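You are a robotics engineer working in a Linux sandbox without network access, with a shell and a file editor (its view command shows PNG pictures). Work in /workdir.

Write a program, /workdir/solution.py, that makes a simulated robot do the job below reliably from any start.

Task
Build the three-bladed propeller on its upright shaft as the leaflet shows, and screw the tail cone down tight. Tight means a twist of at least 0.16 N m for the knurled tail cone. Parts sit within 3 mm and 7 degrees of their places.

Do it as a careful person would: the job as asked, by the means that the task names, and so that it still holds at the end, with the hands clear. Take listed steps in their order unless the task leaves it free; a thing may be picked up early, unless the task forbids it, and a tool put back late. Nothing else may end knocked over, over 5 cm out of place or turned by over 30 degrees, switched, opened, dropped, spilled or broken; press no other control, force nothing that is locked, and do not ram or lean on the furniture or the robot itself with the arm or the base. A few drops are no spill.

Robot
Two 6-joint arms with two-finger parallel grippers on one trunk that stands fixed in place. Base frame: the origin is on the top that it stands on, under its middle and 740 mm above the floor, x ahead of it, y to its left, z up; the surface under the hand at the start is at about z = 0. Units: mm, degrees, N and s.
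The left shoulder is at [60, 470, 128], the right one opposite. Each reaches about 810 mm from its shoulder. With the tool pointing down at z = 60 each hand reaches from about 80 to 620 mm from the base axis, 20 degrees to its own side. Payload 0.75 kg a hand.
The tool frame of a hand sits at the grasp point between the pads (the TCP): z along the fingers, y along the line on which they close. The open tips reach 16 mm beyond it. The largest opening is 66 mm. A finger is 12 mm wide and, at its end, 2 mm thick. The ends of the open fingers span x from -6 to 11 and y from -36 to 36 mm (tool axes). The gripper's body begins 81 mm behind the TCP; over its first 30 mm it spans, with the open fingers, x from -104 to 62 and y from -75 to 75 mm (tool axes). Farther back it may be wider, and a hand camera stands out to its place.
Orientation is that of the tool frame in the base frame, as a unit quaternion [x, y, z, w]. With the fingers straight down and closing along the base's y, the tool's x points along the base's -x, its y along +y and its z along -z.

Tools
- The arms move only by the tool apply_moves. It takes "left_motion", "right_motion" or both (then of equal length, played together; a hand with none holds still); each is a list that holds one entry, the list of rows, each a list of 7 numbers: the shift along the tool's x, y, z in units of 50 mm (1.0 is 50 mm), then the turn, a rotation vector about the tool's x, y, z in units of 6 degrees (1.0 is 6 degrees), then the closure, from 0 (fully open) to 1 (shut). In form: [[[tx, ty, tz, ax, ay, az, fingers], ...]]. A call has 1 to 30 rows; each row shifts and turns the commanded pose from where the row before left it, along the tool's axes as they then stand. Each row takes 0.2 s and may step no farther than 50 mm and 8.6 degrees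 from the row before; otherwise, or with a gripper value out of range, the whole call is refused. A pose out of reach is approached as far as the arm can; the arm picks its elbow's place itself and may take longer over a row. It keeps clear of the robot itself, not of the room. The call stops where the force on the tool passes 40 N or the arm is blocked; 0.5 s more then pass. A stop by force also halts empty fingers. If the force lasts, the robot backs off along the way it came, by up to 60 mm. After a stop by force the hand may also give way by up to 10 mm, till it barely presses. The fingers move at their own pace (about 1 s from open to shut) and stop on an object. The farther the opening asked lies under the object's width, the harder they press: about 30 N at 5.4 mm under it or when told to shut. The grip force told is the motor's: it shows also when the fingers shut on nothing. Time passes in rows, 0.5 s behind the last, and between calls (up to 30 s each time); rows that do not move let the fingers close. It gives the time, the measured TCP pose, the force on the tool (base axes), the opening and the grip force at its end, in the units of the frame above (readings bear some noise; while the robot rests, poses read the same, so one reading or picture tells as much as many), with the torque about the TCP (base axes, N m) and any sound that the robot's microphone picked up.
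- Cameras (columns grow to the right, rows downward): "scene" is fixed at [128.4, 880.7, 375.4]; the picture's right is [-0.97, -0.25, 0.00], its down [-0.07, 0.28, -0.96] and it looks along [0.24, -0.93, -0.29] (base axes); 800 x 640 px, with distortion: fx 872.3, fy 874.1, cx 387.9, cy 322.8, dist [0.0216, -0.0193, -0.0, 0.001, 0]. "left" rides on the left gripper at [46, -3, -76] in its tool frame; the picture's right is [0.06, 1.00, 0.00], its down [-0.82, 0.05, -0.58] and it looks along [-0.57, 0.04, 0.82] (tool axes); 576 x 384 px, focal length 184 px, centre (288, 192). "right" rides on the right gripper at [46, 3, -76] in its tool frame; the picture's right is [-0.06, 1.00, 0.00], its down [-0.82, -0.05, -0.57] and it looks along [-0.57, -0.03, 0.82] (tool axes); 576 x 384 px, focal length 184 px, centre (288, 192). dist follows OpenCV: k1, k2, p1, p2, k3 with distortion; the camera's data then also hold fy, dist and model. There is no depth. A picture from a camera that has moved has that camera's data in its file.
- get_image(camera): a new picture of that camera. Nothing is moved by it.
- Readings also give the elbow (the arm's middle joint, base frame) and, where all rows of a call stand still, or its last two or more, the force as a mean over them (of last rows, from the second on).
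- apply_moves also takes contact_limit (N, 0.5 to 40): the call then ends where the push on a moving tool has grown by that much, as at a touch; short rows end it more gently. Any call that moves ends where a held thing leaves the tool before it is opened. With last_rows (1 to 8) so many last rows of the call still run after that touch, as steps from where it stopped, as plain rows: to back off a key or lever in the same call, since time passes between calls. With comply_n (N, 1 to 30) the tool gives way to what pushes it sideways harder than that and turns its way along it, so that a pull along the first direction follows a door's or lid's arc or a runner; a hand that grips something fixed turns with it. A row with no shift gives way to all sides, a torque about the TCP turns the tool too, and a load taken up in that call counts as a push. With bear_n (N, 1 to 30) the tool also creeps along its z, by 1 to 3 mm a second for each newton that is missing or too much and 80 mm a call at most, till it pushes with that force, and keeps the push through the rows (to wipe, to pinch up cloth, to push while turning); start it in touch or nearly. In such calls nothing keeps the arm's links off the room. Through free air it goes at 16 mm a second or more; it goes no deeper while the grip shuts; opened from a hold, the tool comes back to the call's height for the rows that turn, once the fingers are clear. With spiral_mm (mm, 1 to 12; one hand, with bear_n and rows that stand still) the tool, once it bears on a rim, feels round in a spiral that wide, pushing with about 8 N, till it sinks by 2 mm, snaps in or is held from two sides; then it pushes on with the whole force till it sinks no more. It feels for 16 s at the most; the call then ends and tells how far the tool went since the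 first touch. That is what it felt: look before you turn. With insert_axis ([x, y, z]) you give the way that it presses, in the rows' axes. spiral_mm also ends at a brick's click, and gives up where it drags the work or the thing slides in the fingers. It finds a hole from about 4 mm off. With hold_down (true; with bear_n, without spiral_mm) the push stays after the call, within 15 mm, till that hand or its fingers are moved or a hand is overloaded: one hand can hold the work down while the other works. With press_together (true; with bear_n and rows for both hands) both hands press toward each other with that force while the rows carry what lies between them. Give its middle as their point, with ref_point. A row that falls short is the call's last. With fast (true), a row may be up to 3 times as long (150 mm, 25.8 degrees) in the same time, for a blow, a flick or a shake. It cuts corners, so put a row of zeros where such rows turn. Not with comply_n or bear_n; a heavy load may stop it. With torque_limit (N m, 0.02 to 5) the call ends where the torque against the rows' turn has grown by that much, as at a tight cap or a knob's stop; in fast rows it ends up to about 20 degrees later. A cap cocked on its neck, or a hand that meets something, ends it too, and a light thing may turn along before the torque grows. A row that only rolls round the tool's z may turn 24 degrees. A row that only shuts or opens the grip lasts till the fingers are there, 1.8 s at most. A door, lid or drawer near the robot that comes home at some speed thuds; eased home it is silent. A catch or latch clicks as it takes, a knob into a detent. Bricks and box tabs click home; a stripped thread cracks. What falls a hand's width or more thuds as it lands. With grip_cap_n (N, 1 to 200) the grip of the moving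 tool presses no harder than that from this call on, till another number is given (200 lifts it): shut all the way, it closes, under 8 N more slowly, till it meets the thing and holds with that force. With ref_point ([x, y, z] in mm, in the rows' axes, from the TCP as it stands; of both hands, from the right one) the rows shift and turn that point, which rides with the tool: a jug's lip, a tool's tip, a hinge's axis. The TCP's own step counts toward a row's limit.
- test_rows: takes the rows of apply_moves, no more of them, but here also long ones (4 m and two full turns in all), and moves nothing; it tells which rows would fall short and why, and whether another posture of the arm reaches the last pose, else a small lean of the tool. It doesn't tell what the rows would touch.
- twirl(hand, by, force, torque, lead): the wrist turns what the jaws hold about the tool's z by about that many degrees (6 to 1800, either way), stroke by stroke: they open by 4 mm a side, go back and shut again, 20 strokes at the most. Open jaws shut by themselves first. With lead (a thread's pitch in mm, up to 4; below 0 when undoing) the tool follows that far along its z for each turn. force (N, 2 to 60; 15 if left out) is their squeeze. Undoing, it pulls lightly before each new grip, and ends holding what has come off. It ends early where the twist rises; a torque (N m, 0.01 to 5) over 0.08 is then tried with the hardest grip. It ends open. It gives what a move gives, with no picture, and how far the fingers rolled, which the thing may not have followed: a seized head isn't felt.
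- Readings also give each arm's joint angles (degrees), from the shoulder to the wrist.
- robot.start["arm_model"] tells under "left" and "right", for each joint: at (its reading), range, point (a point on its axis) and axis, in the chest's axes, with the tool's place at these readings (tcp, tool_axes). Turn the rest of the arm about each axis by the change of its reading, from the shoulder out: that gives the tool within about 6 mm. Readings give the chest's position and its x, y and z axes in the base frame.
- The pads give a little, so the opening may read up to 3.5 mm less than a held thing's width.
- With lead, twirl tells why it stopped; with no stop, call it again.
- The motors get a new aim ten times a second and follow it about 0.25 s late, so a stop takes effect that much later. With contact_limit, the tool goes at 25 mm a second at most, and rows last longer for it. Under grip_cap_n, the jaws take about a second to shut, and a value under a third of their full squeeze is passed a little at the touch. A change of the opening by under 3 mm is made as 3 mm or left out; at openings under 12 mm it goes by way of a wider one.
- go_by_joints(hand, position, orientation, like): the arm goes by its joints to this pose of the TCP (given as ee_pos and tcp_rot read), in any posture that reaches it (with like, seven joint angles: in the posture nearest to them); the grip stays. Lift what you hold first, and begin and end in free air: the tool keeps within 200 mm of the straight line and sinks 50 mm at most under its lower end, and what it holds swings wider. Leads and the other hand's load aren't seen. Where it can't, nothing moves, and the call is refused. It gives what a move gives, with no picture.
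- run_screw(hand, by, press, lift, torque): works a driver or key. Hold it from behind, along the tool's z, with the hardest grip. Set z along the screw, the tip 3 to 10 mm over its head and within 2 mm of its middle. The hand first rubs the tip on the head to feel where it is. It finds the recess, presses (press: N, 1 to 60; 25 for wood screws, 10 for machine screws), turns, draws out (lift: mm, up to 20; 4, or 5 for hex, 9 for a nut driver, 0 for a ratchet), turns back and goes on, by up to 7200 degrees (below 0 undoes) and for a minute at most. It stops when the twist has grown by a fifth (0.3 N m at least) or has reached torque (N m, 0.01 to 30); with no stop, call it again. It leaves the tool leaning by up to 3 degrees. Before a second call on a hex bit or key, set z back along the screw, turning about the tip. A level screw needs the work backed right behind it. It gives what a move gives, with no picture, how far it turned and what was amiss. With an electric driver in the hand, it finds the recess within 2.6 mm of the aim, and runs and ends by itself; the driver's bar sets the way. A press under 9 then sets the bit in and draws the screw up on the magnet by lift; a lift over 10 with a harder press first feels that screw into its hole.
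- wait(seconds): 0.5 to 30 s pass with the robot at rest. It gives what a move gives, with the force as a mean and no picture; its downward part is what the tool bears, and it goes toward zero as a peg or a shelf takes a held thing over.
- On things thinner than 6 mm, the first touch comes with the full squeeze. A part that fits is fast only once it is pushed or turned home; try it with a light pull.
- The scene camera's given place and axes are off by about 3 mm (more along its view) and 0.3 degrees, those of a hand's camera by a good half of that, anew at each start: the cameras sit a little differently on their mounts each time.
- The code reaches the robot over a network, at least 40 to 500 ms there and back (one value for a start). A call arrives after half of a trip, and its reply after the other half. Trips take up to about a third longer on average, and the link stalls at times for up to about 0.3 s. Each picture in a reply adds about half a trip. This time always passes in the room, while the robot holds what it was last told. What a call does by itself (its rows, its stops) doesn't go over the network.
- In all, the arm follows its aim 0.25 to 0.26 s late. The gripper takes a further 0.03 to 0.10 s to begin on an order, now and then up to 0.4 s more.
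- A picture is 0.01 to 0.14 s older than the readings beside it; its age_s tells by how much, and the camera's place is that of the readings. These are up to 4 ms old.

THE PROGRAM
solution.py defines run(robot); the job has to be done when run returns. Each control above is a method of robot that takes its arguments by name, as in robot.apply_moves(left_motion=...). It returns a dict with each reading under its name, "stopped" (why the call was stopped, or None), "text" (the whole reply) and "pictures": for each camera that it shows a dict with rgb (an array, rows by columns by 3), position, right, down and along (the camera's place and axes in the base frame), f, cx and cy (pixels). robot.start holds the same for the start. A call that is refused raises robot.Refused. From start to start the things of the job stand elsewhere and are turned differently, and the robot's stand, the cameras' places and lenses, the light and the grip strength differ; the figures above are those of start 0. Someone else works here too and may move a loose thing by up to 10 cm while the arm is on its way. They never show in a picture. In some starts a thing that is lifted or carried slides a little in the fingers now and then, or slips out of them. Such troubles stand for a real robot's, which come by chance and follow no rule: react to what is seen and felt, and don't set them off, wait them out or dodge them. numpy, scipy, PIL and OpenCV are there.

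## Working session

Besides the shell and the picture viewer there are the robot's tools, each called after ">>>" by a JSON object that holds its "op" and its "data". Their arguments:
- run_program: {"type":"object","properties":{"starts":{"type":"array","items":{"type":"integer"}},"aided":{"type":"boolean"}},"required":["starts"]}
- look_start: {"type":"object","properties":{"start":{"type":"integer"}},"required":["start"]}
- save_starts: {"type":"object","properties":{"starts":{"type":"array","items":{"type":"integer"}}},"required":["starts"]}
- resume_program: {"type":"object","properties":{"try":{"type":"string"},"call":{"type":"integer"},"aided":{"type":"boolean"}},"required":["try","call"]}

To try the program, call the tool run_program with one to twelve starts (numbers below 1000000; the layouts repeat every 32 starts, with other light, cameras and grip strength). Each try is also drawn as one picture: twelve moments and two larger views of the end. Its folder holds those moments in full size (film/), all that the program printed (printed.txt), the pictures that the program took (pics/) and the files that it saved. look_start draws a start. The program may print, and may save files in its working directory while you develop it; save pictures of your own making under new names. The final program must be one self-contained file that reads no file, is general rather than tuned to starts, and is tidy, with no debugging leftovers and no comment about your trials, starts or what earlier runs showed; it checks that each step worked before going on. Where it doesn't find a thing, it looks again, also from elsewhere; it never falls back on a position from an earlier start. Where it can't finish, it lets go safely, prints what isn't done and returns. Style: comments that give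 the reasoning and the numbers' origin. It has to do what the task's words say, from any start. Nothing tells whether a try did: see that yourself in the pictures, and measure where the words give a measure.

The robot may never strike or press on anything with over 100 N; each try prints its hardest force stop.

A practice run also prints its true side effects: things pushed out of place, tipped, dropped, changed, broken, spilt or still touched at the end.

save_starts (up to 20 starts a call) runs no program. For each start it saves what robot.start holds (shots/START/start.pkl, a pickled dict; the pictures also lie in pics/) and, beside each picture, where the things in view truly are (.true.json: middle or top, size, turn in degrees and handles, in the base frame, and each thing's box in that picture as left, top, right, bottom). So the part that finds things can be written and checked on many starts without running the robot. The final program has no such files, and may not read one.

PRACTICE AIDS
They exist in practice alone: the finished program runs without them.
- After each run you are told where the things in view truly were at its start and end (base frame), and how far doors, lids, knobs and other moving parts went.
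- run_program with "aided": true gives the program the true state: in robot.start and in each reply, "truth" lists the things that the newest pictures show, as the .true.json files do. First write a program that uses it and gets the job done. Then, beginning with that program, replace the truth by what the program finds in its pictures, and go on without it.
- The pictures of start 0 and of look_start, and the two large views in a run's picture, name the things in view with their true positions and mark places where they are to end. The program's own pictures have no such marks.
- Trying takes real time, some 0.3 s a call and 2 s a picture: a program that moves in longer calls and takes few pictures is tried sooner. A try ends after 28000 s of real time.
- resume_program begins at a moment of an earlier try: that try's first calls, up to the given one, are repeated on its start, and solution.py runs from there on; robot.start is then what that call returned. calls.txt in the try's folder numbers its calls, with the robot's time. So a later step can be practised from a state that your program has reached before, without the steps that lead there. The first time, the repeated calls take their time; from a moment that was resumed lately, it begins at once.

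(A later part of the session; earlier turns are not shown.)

```bash
cd /workdir && cat src/a_geom.py src/c_arm.py
```

```text
"""Builds the three-bladed propeller on its shaft and screws the tail cone down.

The leaflet's order is: bearing (flange down), washer, dowelled hub half, three vanes,
toothed hub half (teeth between the roots), tail cone.

The arms read their pose some degrees wrong and stick in their joints, while the bores
leave only tenths of a millimetre. So everything is measured in the hand cameras by
fitting the outlines of known shapes: the board and block tell where the hand truly is,
and a part's outline tells how it lies, how it sits in the fingers and whether it is home.

Poses are 4 x 4 matrices; lengths are in mm and angles in degrees unless noted.
"""
import functools
import itertools

import cv2
import numpy as np
from scipy.spatial import ConvexHull, KDTree
from scipy.spatial.transform import Rotation

DEG = np.pi / 180


class Trouble(Exception):
    """A step cannot be done as things stand."""


# ---------------------------------------------------------------------------- geometry

def turn(axis, angle):
    """Turn about x, y or z (0, 1, 2); an array of angles gives a stack of poses."""
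    angle = np.asarray(angle, float) * DEG
    T = np.tile(np.eye(4), angle.shape + (1, 1))
    i, j = (axis + 1) % 3, (axis + 2) % 3
    T[..., i, i] = T[..., j, j] = np.cos(angle)
    T[..., j, i] = np.sin(angle)
    T[..., i, j] = -np.sin(angle)
    return T


def shift(x=0., y=0., z=0.):
    T = np.eye(4)
    T[:3, 3] = x, y, z
    return T


def frame(R, p):
    T = shift(*p)
    T[:3, :3] = R
    return T


def invert(T):
    return frame(T[:3, :3].T, -T[:3, :3].T @ T[:3, 3])


def carry(T, points):
    """The points as the pose T (or each of a stack of poses) places them."""
    points = np.asarray(points, float)
    if T.ndim == 2:
        return points @ T[:3, :3].T + T[:3, 3]
    return points @ T[..., :3, :3].swapaxes(-1, -2) + T[..., None, :3, 3]


def rotvec(R):
    return Rotation.from_matrix(R).as_rotvec() / DEG


def nudge(T, step, about=None):
    """T after a step: a shift and a rotation vector, in base axes, about a point (its own
    origin if none is given). A stack of poses takes a stack of steps."""
    about = T[..., :3, 3] if about is None else about
    R = Rotation.from_rotvec(step[..., 3:].reshape(-1, 3) * DEG).as_matrix()
    R = R.reshape(step.shape[:-1] + (3, 3))
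    moved = T.copy()
    moved[..., :3, 3] -= about
    moved[..., :3, :] = R @ moved[..., :3, :]
    moved[..., :3, 3] += about + step[..., :3]
    return moved


def gap(A, B, point=(0, 0, 0)):
    """The step that takes pose A to pose B, at a point given in their own axes."""
    return np.r_[carry(B, point) - carry(A, point), rotvec(B[:3, :3] @ A[:3, :3].T)]


def length(v):
    return np.linalg.norm(v, axis=-1)


def angle_between(a, b):
    return np.arccos(np.clip((a * b).sum(-1) / length(a) / length(b), -1, 1)) / DEG


def ramp(x, a, b):
    return np.clip((x - a) / (b - a), 0, 1)


def best_of(results):
    """Of tuples that begin with a score, the one with the highest."""
    return max(results, key=lambda result: result[0])


def spread(*sigmas):
    return np.diag(np.square(np.array(sigmas, float)))


def box(xs, ys, zs):
    return np.array([[x, y, z] for x in xs for y in ys for z in zs], float)


def lathe(profile, n=36, at=(0, 0)):
    """Points of a turned shape, from its (radius, height) pairs."""
    a = np.arange(n) * 2 * np.pi / n
    return np.vstack([np.c_[at[0] + r * np.cos(a), at[1] + r * np.sin(a), np.full(n, z)]
                      for r, z in profile])


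def planes_of(points):
    return np.unique(ConvexHull(points).equations.round(5), axis=0)


# ------------------------------------------------------------------------------ shapes

class Shape:
    """A union of convex solids, with samples along the edges that can show in a picture.

    holes are rims (centre, radius, side). sheets are solids that hide and collide but
    whose own edges are no true ones; curves gives their outline. keep picks the edge
    samples that are worth matching.
    """

    def __init__(self, solids, holes=(), sheets=(), curves=(), step=1.5, keep=None):
        self.solids = [*solids, *sheets]
        self.planes = [planes_of(s) for s in self.solids]
        self.corners = np.vstack(self.solids)
        self.hull = self.corners[ConvexHull(self.corners).vertices]
        self.middle = (self.hull.min(0) + self.hull.max(0)) / 2
        rows = [row for s in solids for row in self._edge_samples(s, step)]
        for centre, radius, side in holes:
            for a in np.linspace(0, 2 * np.pi, max(12, round(9 * radius / step)), False):
                c, s = np.cos(a), np.sin(a)
                rows.append([*np.add(centre, (radius * c, radius * s, 0)), -s, c, 0,
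                             0, 0, side, 0, 0, side, 1, 1])
        for curve in curves:
            for p, t in zip(curve, np.gradient(curve, axis=0)):
                rows.append([*p, *t / length(t), 0, 0, 1, 0, 0, -1, 1, length(t) / step])
        rows = np.array(rows, float)
        if keep:
            rows = rows[keep(rows[:, :3])]
        self.point, self.tangent, self.face_a, self.face_b = np.split(rows[:, :12], 4, 1)
        self.sharp, self.weight = rows[:, 12] > 0, rows[:, 13]

    @staticmethod
    def _edge_samples(points, step):
        hull = ConvexHull(points)
        normals = hull.equations[:, :3]
        for i, (corners, neighbours) in enumerate(zip(hull.simplices, hull.neighbors)):
            for k, j in enumerate(neighbours):
                fold = normals[i] @ normals[j]
                if j < i or fold > .99999:
                    continue
                a, b = points[np.delete(corners, k)]
                span = length(b - a)
                n = max(1, round(span / step))
                for t in (np.arange(n) + .5) / n:
                    # A fold under 25 degrees is a facet of a round face, not an edge.
                    yield [*(a + t * (b - a)), *(b - a) / span, *normals[i], *normals[j],
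                           fold < np.cos(25 * DEG), span / n / step]

    def hides(self, points, eye):
        """Which points the shape hides from the eye (both in the shape's axes)."""
        rays = eye - points
        hidden = np.zeros(len(points), bool)
        for planes in self.planes:
            slope = rays @ planes[:, :3].T
            depth = points @ planes[:, :3].T + planes[:, 3] + .15  # a face hides not itself
            t = -depth / np.where(abs(slope) < 1e-9, 1e-9, slope)
            enter = np.where(slope < 0, t, -1e9).max(1)
            leave = np.where(slope >= 0, t, 1e9).min(1)
            hidden |= (enter < leave) & (leave > 0) & (enter < 1)
        return hidden

    def edges(self, eye, outline_only):
        rays = eye - self.point
        a, b = (self.face_a * rays).sum(1) > 0, (self.face_b * rays).sum(1) > 0
        shown = np.flatnonzero((a != b) | (self.sharp & a & b & (not outline_only)))
        return shown[~self.hides(self.point[shown], eye)]

    def skin(self, step=2.5):
        """Points all over the surface, about step apart, for collision tests."""
        points = []
        for solid in self.solids:
            for a, b, c in solid[ConvexHull(solid).simplices]:
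                n = int(max(length(a - b), length(b - c), length(c - a)) / step * 1.5) + 1
                i, j = np.triu_indices(n + 1)
                points.append(a + np.outer(i / n, b - a) + np.outer(1 - j / n, c - a))
        points = np.vstack(points)
        return points[np.unique((points / step).round(), axis=0, return_index=True)[1]]


def sectors(radius, half_width, bottom, top):
    """What three channels along 0, 120 and 240 degrees leave standing of a disc."""
    edge = np.arcsin(half_width / radius)
    a = np.linspace(edge, 120 * DEG - edge, 10)
    plan = [*zip(radius * np.cos(a), radius * np.sin(a)), (half_width / 3 ** .5, half_width)]
    points = [(x, y, z) for x, y in plan for z in (bottom, top)]
    return [carry(turn(2, spin), points) for spin in (0, 120, 240)]


def vane_shape():
    """Origin in the middle of the root's hole, blade along x; the same upside down."""
    edge = np.array([(8.4, 4, 4), (12, 6.5, 5.7), (18, 9.7, 8), (26, 15, 10.3),
                     (34, 19.6, 11.4), (42, 23.3, 11.7), (48, 22.7, 10.2), (54, 20.8, 8.5),
                     (60, 17.2, 6.5), (65, 12.1, 3.9), (68, 5, 1.5), (68.5, 0, 0)])
    other = edge * (1, -1, -1)
    sheets = [np.vstack([edge[i:i + 2], other[i:i + 2],
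                         box(edge[i:i + 2, 0], (0,), (-1, 1) if i > 1 else (-4, 4))])
              for i in range(len(edge) - 1)]
    t = np.arange(1, len(edge) - 1, .25) + .125
    curve = np.array([np.interp(t, np.arange(len(edge)), c) for c in edge.T]).T
    return Shape([box((-7.6, 8.4), (-8, 8), (-6.8, 6.8))], sheets=sheets,
                 holes=[((0, 0, 6.8), 2.7, 1), ((0, 0, -6.8), 2.7, -1)],
                 curves=[curve, curve * (1, -1, -1)], step=1.2)


# All sizes were measured in close-up pictures and are good to about 0.2 mm. A turned
# part has its origin in the middle of the face that goes down.
DOWEL_CIRCLE = 17
SHAPES = {
    'bearing': Shape([lathe([(16, 0), (16, 5)]), lathe([(10.9, 5), (10.9, 28)])],
                     holes=[((0, 0, 28), 4.9, 1), ((0, 0, 0), 5, -1)]),
    'washer': Shape([lathe([(16, 0), (16, 4)])],
                    holes=[((0, 0, 4), 5.8, 1), ((0, 0, 0), 5.8, -1)]),
    'dowelled half': Shape(
        [lathe([(21, 0), (26, 4.4), (26, 8)], 48), lathe([(8, 8), (8, 22)], 24),
         *sectors(26, 8.5, 8, 11),
         *(carry(turn(2, spin), lathe([(2.5, 8), (2.5, 19.4)], 16, (DOWEL_CIRCLE, 0)))
           for spin in (0, 120, 240))],
        holes=[((0, 0, 22), 4.9, 1), ((0, 0, 0), 4.9, -1)]),
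    'vane': vane_shape(),
    'toothed half': Shape(
        [lathe([(26, 10), (26, 12.2), (19.1, 20)], 48), *sectors(25.4, 8.3, 0, 10)],
        holes=[((0, 0, 20), 4.85, 1), ((0, 0, 10), 4.85, -1)]),
    'cone': Shape([lathe([(16, 0), (16, 12)]),
                   lathe([(15.5, 12), (15.2, 17), (14.2, 22), (12.2, 27), (8.8, 32), (5, 36),
                          (1.8, 38)])], holes=[((0, 0, 0), 4.1, -1)]),
}
SKINS = {kind: shape.skin() for kind, shape in SHAPES.items()}
COLOURS = {kind: 'brass' for kind in SHAPES} | {'washer': 'red', 'cone': 'steel'}

# The board with what is fixed on it; its origin is on the table, under the shaft.
BOARD_X, BOARD_Y, BOARD_TOP = (-100, 150), (-270, 270), 12
BLOCK_HALF, BLOCK_TOP, SHAFT_TOP = 55.65, 38, 115
PEGS = [(23 + 80 * i, -142) for i in (-1, 0, 1)]
RING, WASHER_POST = (40, 130), (-50, 205)
BOARD = Shape([box(BOARD_X, BOARD_Y, (0, BOARD_TOP))], step=5)
BOARD_RIM = Shape(BOARD.solids, step=5, keep=lambda p: p[:, 2] > BOARD_TOP - .1)
# Only the top of the block shows blue; its edges are rounded by 2.2 mm.
BLOCK = Shape([np.vstack([
    box((-BLOCK_HALF + dx, BLOCK_HALF - dx), (-BLOCK_HALF + dy, BLOCK_HALF - dy), (z,))
    for inset, z in ((0, BOARD_TOP), (0, 35.8), (.17, 36.65), (.65, 37.35), (1.35, 37.83),
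                     (2.2, BLOCK_TOP))
    for dx, dy in ((inset, 2.2), (2.2, inset))])], step=3,
    keep=lambda p: (p[:, 2] > 35.7) & (abs(p[:, :2]).min(1) < 52))
STEELWORK = Shape([lathe([(4.8, BLOCK_TOP), (4.8, 99)], 24),
                   lathe([(4.5, 99), (4.5, SHAFT_TOP)], 24),
                   *(lathe([(4.2, BLOCK_TOP), (4.2, 42.3)], 12, (x, y))
                     for x in (-44, 44) for y in (-44, 44))],
                  step=2, keep=lambda p: p[:, 2] > BLOCK_TOP + .1)
STANDS = Shape([*(box((x - 10.85, x + 10.85), (y - 8.9, y + 8.9), (BOARD_TOP, 24))
                  for x, y in PEGS), lathe([(17.9, BOARD_TOP), (17.9, 18.3)], 32, RING)],
               holes=[((*RING, 18.3), 8.9, 1)], step=2,
               sheets=[*(lathe([(2.5, 24), (2.5, 36)], 8, at) for at in PEGS),
                       lathe([(8, BOARD_TOP), (8, 20)], 12, WASHER_POST),
                       lathe([(4.5, 20), (4.5, 27)], 12, WASHER_POST)],
               keep=lambda p: p[:, 2] > BOARD_TOP + .1)
# The leaflet is a card 297 mm high that leans back; its top edge stands 265 mm high.
LEAFLET_TOP, LEAFLET_RUN = 265, 134


# ---------------------------------------------------------------------------- the arms

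# Link lengths and limits follow robot.start['arm_model']. The six joints are waist,
# shoulder, elbow, forearm roll, wrist pitch and wrist roll.
SHOULDERS = {'left': (60, 470, 128), 'right': (60, -470, 128)}
UPPER_ARM, FOREARM, HAND = (59.54, 0, 300.03), 300, 199.75
JOINT_AXES = (2, 1, 1, 2, 1, 2)
LEVERS = ((0, 0, 0), UPPER_ARM, (0, 0, FOREARM), (0, 0, 0), (0, 0, 0), (0, 0, HAND))
DOWN = turn(1, 180)  # fingers down, closing along y
# Friction keeps a moving joint this far behind its aim. The shoulder, which bears the
# most, lags three times as much when it lifts (negative way) as when it lowers.
LAG_FORWARD = np.array([.1, .4, .3, .25, .2, .15])
LAG_BACKWARD = np.array([.1, 1.4, .3, .25, .2, .15])
WIDEST = 33  # half the largest opening
TIP, TIP_MIDDLE = 16, 3.5  # the fingertips' z, and the x of their middle


def links(side, joints):
    """The frame of each joint and, last, of the tool."""
    frames, T = [], shift(*SHOULDERS[side])
    for axis, angle, lever in zip(JOINT_AXES, np.moveaxis(joints, -1, 0), LEVERS):
        frames.append(T @ turn(axis, angle))
        T = frames[-1] @ shift(*lever)
    return np.array([*frames, T])


def tool_pose(side, joints):
    return links(side, joints)[-1]


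def joints_for(side, T):
    """Elbow-up joint angles for a tool pose; the elbow is straight if it is out of reach."""
    x, y, z = np.moveaxis(T[..., :3, 3] - HAND * T[..., :3, 2] - SHOULDERS[side], -1, 0)
    upper, kink = np.hypot(*UPPER_ARM[::2]), np.arctan2(*UPPER_ARM[::2])
    waist, radius = np.arctan2(y, x) / DEG, np.hypot(x, y)
    cosine = (radius ** 2 + z ** 2 - upper ** 2 - FOREARM ** 2) / (2 * upper * FOREARM)
    bend = np.arccos(np.clip(cosine, -1, 1))
    lean = np.arctan2(radius, z) - np.arctan2(FOREARM * np.sin(bend),
                                              upper + FOREARM * np.cos(bend))
    W = turn(1, -(lean + bend) / DEG) @ turn(2, -waist) @ T
    return np.stack([waist * DEG, lean - kink, bend + kink,
                     np.arctan2(W[..., 1, 2], W[..., 0, 2]),
                     np.arccos(np.clip(W[..., 2, 2], -1, 1)),
                     np.arctan2(W[..., 2, 1], -W[..., 2, 0])], -1) / DEG


def joint_motions(side, joints, point=(0, 0, 0)):
    """The step of a tool point for a degree of each joint (columns), and the torque
    (N m) that the arm's weight puts on each joint, with guessed masses."""
    frames = links(side, joints)
    pivots = frames[:6, ..., :3, 3]
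    axes = np.array([frames[i, ..., :3, axis] for i, axis in enumerate(JOINT_AXES)])
    levers = (frames[-1] @ (*point, 1))[..., :3] - pivots
    motions = np.concatenate([np.cross(axes, levers) * DEG, axes], -1)
    torques = np.zeros(pivots.shape[:-1])
    for newtons, centre, last in ((8, pivots[1:3].mean(0), 1), (9, pivots[2:4].mean(0), 2),
                                  (10, (frames[-1] @ (-15, 0, -120, 1))[..., :3], 5)):
< truncated 29 characters >ntre - pivots, (0, 0, -newtons / 1000))
        torques[:last + 1] += (moments * axes).sum(-1)[:last + 1]
    return np.moveaxis(motions, 0, -1), np.moveaxis(torques, 0, -1)


def finger_solids(half):
    """The tapering end and the broad base of the finger on the +y side."""
    return [np.vstack([box((-1.5, 8.45), (half, half + 1.6), (TIP,)),
                       box((-18, 18), (half + 4.6, half + 21.6), (-30,))]),
            np.vstack([box((-20, 20), (half + 3.5, half + 23), (-30,)),
                       box((-29, 32), (half + 4, half + 27), (-48, -62))])]


def both(solids):
    return [solid * (1, side, 1) for solid in solids for side in (1, -1)]


# Rail, hand camera, the housing opposite it and the wrist, each 4 mm larger than life.
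BODY = [box((-29, 29), (-79, 79), (-109, -77)), box((0, 68), (-22, 22), (-109, -68)),
        box((-126, 0), (-30, 30), (-154, -94)), box((-49, 49), (-49, 49), (-240, -109))]


class Drift:
    """Learns how far an arm's true pose lies from the one it reads.

    A Gaussian process over the joints: a shift of the base, an offset and a sag under
    weight in each joint, and a small smooth rest. The spreads are those met in pictures.
    """
    PARAMETERS = spread(6, 6, 1.5, 1, 1, 1, 2, 1, 2.5, .01, .15, .2, .5, .4, .3)
    REST = spread(.7, .7, .7, .2, .2, .2)
    PLAY = spread(.3, .3, .3, .1, .1, .1)
    SCALE = np.array([20, 20, 20, 25, 25, 70])

    def __init__(self, side):
        self.side = side
        self.joints, self.features = np.zeros((0, 6)), np.zeros((0, 15))
        self.errors, self.noise, self.inverse = np.zeros(0), np.zeros((0, 0)), np.zeros((0, 0))

    def _features(self, joints):
        motions, torques = joint_motions(self.side, joints)
        base = np.broadcast_to(np.eye(6, 3), motions.shape[:-1] + (3,))
        return np.concatenate([base, motions, motions * torques[..., None, :]], -1)

    def _near(self, joints):
        return np.exp(-length((joints[..., None, :] - self.joints) / self.SCALE) ** 2 / 2)

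    def _kernel(self, joints, features):
        return (features @ self.PARAMETERS @ self.features.T
                + np.kron(self._near(joints), self.REST))

    def error(self, joints):
        """The step from the read pose to the true one."""
        weights = self.inverse @ self.errors
        return (self._features(joints) @ (self.PARAMETERS @ self.features.T @ weights)
                + self._near(joints) @ weights.reshape(-1, 6) @ self.REST)

    def doubt(self, joints):
        """The covariance of that step."""
        features = self._features(joints)
        kernel = self._kernel(joints[None], features)
        return (features @ self.PARAMETERS @ features.T + self.REST + self.PLAY
                - kernel @ self.inverse @ kernel.T)

    def learn(self, joints, error, covariance):
        self.joints = np.vstack([self.joints, joints])
        self.features = np.vstack([self.features, self._features(joints)])
        self.errors = np.r_[self.errors, error]
        self.noise = np.pad(self.noise, (0, 6))
        self.noise[-6:, -6:] = covariance + self.PLAY
        self.inverse = np.linalg.inv(self._kernel(self.joints, self.features) + self.noise)


class Arm:
    """One arm with its gripper and camera. Poses given to it are true ones."""

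    def __init__(self, robot, side):
        self.robot, self.side = robot, side
        self.note(robot.start)
        self.aim = self.read  # rows count from the last commanded pose
        self.closure, self.load = 0., None
        self.given_mount = invert(self.read) @ camera_pose(robot.start['pictures'][side])
        self.mount, self.gain = self.given_mount, np.ones(3)
        self.drift = Drift(side)
        self.trim = np.zeros(6)
        self.play = np.zeros(6)  # what the last picture showed beyond the drift
        self.barred = np.zeros((0, 6))  # postures that the robot has refused

    def note(self, reply):
        self.read = frame(Rotation.from_quat(reply[self.side + '_tcp_rot']).as_matrix(),
                          reply[self.side + '_ee_pos'])
        self.half = reply[self.side + '_grip_width'] / 2
        self.force = length(reply[self.side + '_wrist_force'])
        self.twist = -self.read[:3, 2] @ reply[self.side + '_torque']  # against tightening

    @property
    def joints(self):
        return joints_for(self.side, self.read)

    @property
    def pose(self):
        return nudge(self.read, self.drift.error(self.joints) + self.play)

    def joints_at(self, pose):
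        """The joint readings at which the tool truly has this pose."""
        joints = joints_for(self.side, pose)
        for _ in range(2):
            joints = joints_for(self.side, nudge(pose, -self.drift.error(joints) - self.play))
        return joints

    def motion(self, rows):
        """Shifts and turns in tool axes, in the form and units that the robot takes."""
        return {self.side + '_motion': [
            [[float(v) for v in (*row[:3] / 50, *row[3:] / 6, self.closure)] for row in rows]]}

    def allowed(self, pose):
        """Asks whether the robot, which keeps clear of itself, would go 5 mm beyond this
        pose. If not, the posture is barred from then on."""
        joints = self.joints_at(pose @ shift(z=5))
        aims = [self.aim, *tool_pose(self.side, np.linspace(self.joints, joints, 13)[1:])]
        rows = [gap(np.eye(4), invert(a) @ b) for a, b in zip(aims, aims[1:])]
        try:
            if 'short' not in self.robot.test_rows(**self.motion(rows))['text']:
                return True
        except self.robot.Refused:  # too long a way to be tested
            return True
        self.barred = np.vstack([self.barred, self.joints_at(pose)])
        return False

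    def play_rows(self, rows, **limits):
        """Plays the rows; returns why the call stopped, if it did."""
        try:
            reply = self.robot.apply_moves(**self.motion(rows), **limits)
        except self.robot.Refused as refusal:
            self.aim = self.read
            raise Trouble(str(refusal)) from refusal
        self.note(reply)
        if reply['stopped']:
            self.aim = self.read
        return reply['stopped']

    def send(self, aims):
        """Plays the aims as rows of at most 50 mm and 8.6 degrees, 30 to a call."""
        rows = []
        for aim in aims:
            start, step = self.aim, gap(self.aim, aim)
            count = int(max(length(step[:3]) / 48, length(step[3:]) / 8.4)) + 1
            for i in range(1, count + 1):
                row = invert(self.aim) @ nudge(start, step * i / count)
                self.aim = nudge(start, step * i / count)
                rows.append(gap(np.eye(4), row))
        for first in range(0, len(rows), 30):
            stopped = self.play_rows(rows[first:first + 30])
            if stopped:
                raise Trouble(stopped.split(';')[0])

    def drive(self, path, dwell=2, free=True):
        """Follows joint angles, aiming ahead by the lag; at rest it aims at the end,
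        toward which the joints go on creeping. free says that nothing holds the hand back."""
        path = np.array(path)
        steps = np.diff(np.vstack([self.joints, path]), axis=0)
        if abs(steps).max() > 90:
            raise Trouble('the wrist is at the end of its range')
        way = np.clip(steps / .2, -1, 1)
        ahead = path + way * np.where(way > 0, LAG_FORWARD, LAG_BACKWARD)
        self.send(tool_pose(self.side, [*ahead, *[ahead[-1]] * dwell, path[-1]] + self.trim))
        short = gap(self.read, self.aim)
        free = free and self.force < 14  # about the most that friction shows
        if free and (length(short[:2]) > 8 or abs(short[2]) > 19 or length(short[3:]) > 3):
            # More than friction explains: the robot has cut the rows short to keep clear
            # of itself, and counts the next ones from where it is.
            self.aim = tool_pose(self.side, self.joints + self.trim)
        elif free:  # the hand's weight pulls each joint a little off its aim
            self.trim = np.clip(self.trim + .5 * (path[-1] - self.joints), -1, 1)

    def line(self, goal, pace=8, free=True):
        """Goes straight to a pose, at pace mm a row."""
        start = self.pose
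        step = gap(start, goal)
        count = int(max(length(step[:3]) / pace, length(step[3:]) / 5)) + 1
        shares = np.arange(1, count + 1)[:, None] / count
        self.drive(self.joints_at(nudge(np.array([start] * count), shares * step)), free=free)

    def settle(self, goal, point=(0, 0, TIP), across=.6, height=1.5, rounds=8):
        """Works a tool point onto its place. The big joints slip in steps of 2 mm or so,
        so the light wrist, which turns a third of a degree for a mm, takes up the rest."""
        tolerance = np.array([across, across, height, 1.5, 1.5, .8])
        if (abs(gap(self.pose, goal, point)) > (5, 5, 6, 2.5, 2.5, 10)).any():
            self.line(goal, 5)
        for _ in range(rounds):
            miss = gap(self.pose, goal, point) / tolerance
            if max(length(miss[:2]), abs(miss[2]), length(miss[3:5]), abs(miss[5])) < 1:
                return True
            if self.force > 22:  # something is in the way
                break
            motions = joint_motions(self.side, self.joints, point)[0] / tolerance[:, None]
            effort = np.diag([2, 1.5, 1.5, .2, .2, .1])
            change = np.linalg.solve(motions.T @ motions + effort ** 2, motions.T @ miss)
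            self.drive([self.joints + change], dwell=3)
        return False

    def sink(self, degrees):
        """Aims the shoulder alone this much lower. The shaft's top is about level with
        the shoulder, so that goes straight down, and no other joint slips meanwhile."""
        aim = joints_for(self.side, self.aim)
        self.send(tool_pose(self.side, aim + np.outer((.5, 1, 1), (0, degrees, 0, 0, 0, 0))))

    def lift(self, height):
        """Goes up by the shoulder alone, which works at any reach."""
        start = self.joints
        by = height / joint_motions(self.side, start)[0][2, 1]
        self.drive(start + np.outer(np.linspace(0, by, int(height / 6) + 2)[1:], np.eye(6)[1]))

    def wiggle(self):
        """Swings the fingertips round a small circle, twice. One degree is 3.5 mm, of
        which friction swallows half."""
        phase = np.linspace(0, 4 * np.pi, 21)
        swing = np.outer(np.sin(phase), np.eye(6)[3]) + np.outer(np.cos(phase), np.eye(6)[4])
        swing *= np.minimum(1, 2.5 * np.sin(phase / 4))[:, None]
        self.send(tool_pose(self.side, joints_for(self.side, self.aim) + swing))

    def feel_for_hole(self):
        """Presses straight down and lets the robot's own spiral search for the bore."""
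        self.play_rows(np.zeros((3, 6)), bear_n=5, spiral_mm=5,
                       insert_axis=(-self.pose[2, :3]).tolist())
        self.aim = self.read

    def roll(self, to, pace=23, **limits):
        """Turns the last joint alone toward this angle, at pace degrees a row, in one call.
        Returns whether it was stopped."""
        by = np.clip(to - joints_for(self.side, self.aim)[5], -30 * pace, 30 * pace)
        count = min(int(abs(by) / pace) + 1, 30)
        self.aim = self.aim @ turn(2, by)
        return bool(self.play_rows(np.tile((0, 0, 0, 0, 0, by / count), (count, 1)), **limits))

    def ease(self):
        """Takes the strain off, so that the hand doesn't spring away when it lets go."""
        self.send([tool_pose(self.side, self.joints + self.trim)])

    def grip(self, half):
        """Sets half the opening; 0 shuts with the full squeeze."""
        closure = float(np.clip(1 - half / WIDEST, 0, 1))
        if closure != self.closure:
            self.closure = closure
            self.send([self.aim] * 3)

    def picture(self):
        """A new picture; it also tells where the joints have crept to meanwhile."""
        picture = self.robot.get_image(camera=self.side)['pictures'][self.side]
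        self.read = camera_pose(picture) @ invert(self.given_mount)
        return picture

    def calibrate(self, pictures):
        """Finds the camera's true place, which is up to 2 mm off, from the open fingers,
        and a first colour balance from their nearly neutral black."""
        corners = np.concatenate([p['rgb'][335:380, columns].reshape(-1, 3) for p in pictures
                                  for columns in (slice(10, 60), slice(-60, -10))])
        black = np.median(corners, 0) + 1.
        self.gain = black[1] / black * np.exp([.02, 0, -.08])
        fingers = Shape(both(finger_solids(self.half)[:1]), step=1,
                        keep=lambda p: p[:, 2] > -24)
        targets = [Target(View(p, self.given_mount, self.gain), fingers, np.eye(4),
                          ('black', 'not black')) for p in pictures]
        about = self.given_mount[:3, 3]
        step, _, _ = fit(targets, about, spread(2, 2, 2, .11, .11, .11),
                         (5, 4, 2.5, 1.5, 1, .7, .7))
        self.mount = invert(nudge(np.eye(4), step, about)) @ self.given_mount

    def view(self, picture):
        """The picture at the pose that the drift predicts, with the fingers masked."""
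        read = camera_pose(picture) @ invert(self.given_mount)
        joints = joints_for(self.side, read)
        tool = nudge(read, self.drift.error(joints))
        view = View(picture, tool @ self.mount, self.gain)
        view.read, view.joints = read, joints
        view.cover(both(finger_solids(self.half)), tool)
        return view

    def locate(self, view, landmarks):
        """Corrects the view's pose by the landmarks in it, and learns from that."""
        covariance = self.drift.doubt(view.joints)
        tool = nudge(view.read, self.drift.error(view.joints))
        view.pose = tool @ self.mount
        doubt = np.sqrt(np.trace(covariance[:3, :3])) + 3 * np.sqrt(np.trace(covariance[3:, 3:]))
        blurs = [b for b in (12, 9, 6, 4) if b < doubt] + [2.5, 1.5, 1, .7]
        step = np.zeros(6)
        if len(blurs) > 4:  # only the big two-coloured outlines are safe from far off
            step = fit(landmarks[:2], tool[:3, 3], covariance, blurs[:-2])[0]
        prior = covariance + spread(.4, .4, .4, .1, .1, .1)
        rough = nudge(np.eye(4), step, tool[:3, 3])
        moved = [Target(view, t.shape, rough @ t.pose, t.sides,
                        [(shape, rough @ pose) for shape, pose in t.blockers])
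                 for t in landmarks]
        step, share, information = fit(moved, tool[:3, 3], prior, blurs[-4:])
        self.play = np.zeros(6)
        if share < .4:
            return False
        true = invert(nudge(rough, step, tool[:3, 3])) @ tool
        view.pose = true @ self.mount
        noise = np.linalg.inv(information + spread(*[1 / 30] * 3, *[1 / 10] * 3))
        self.drift.learn(view.joints, gap(view.read, true), noise)
        self.play = gap(view.read, true) - self.drift.error(view.joints)
        return True
```

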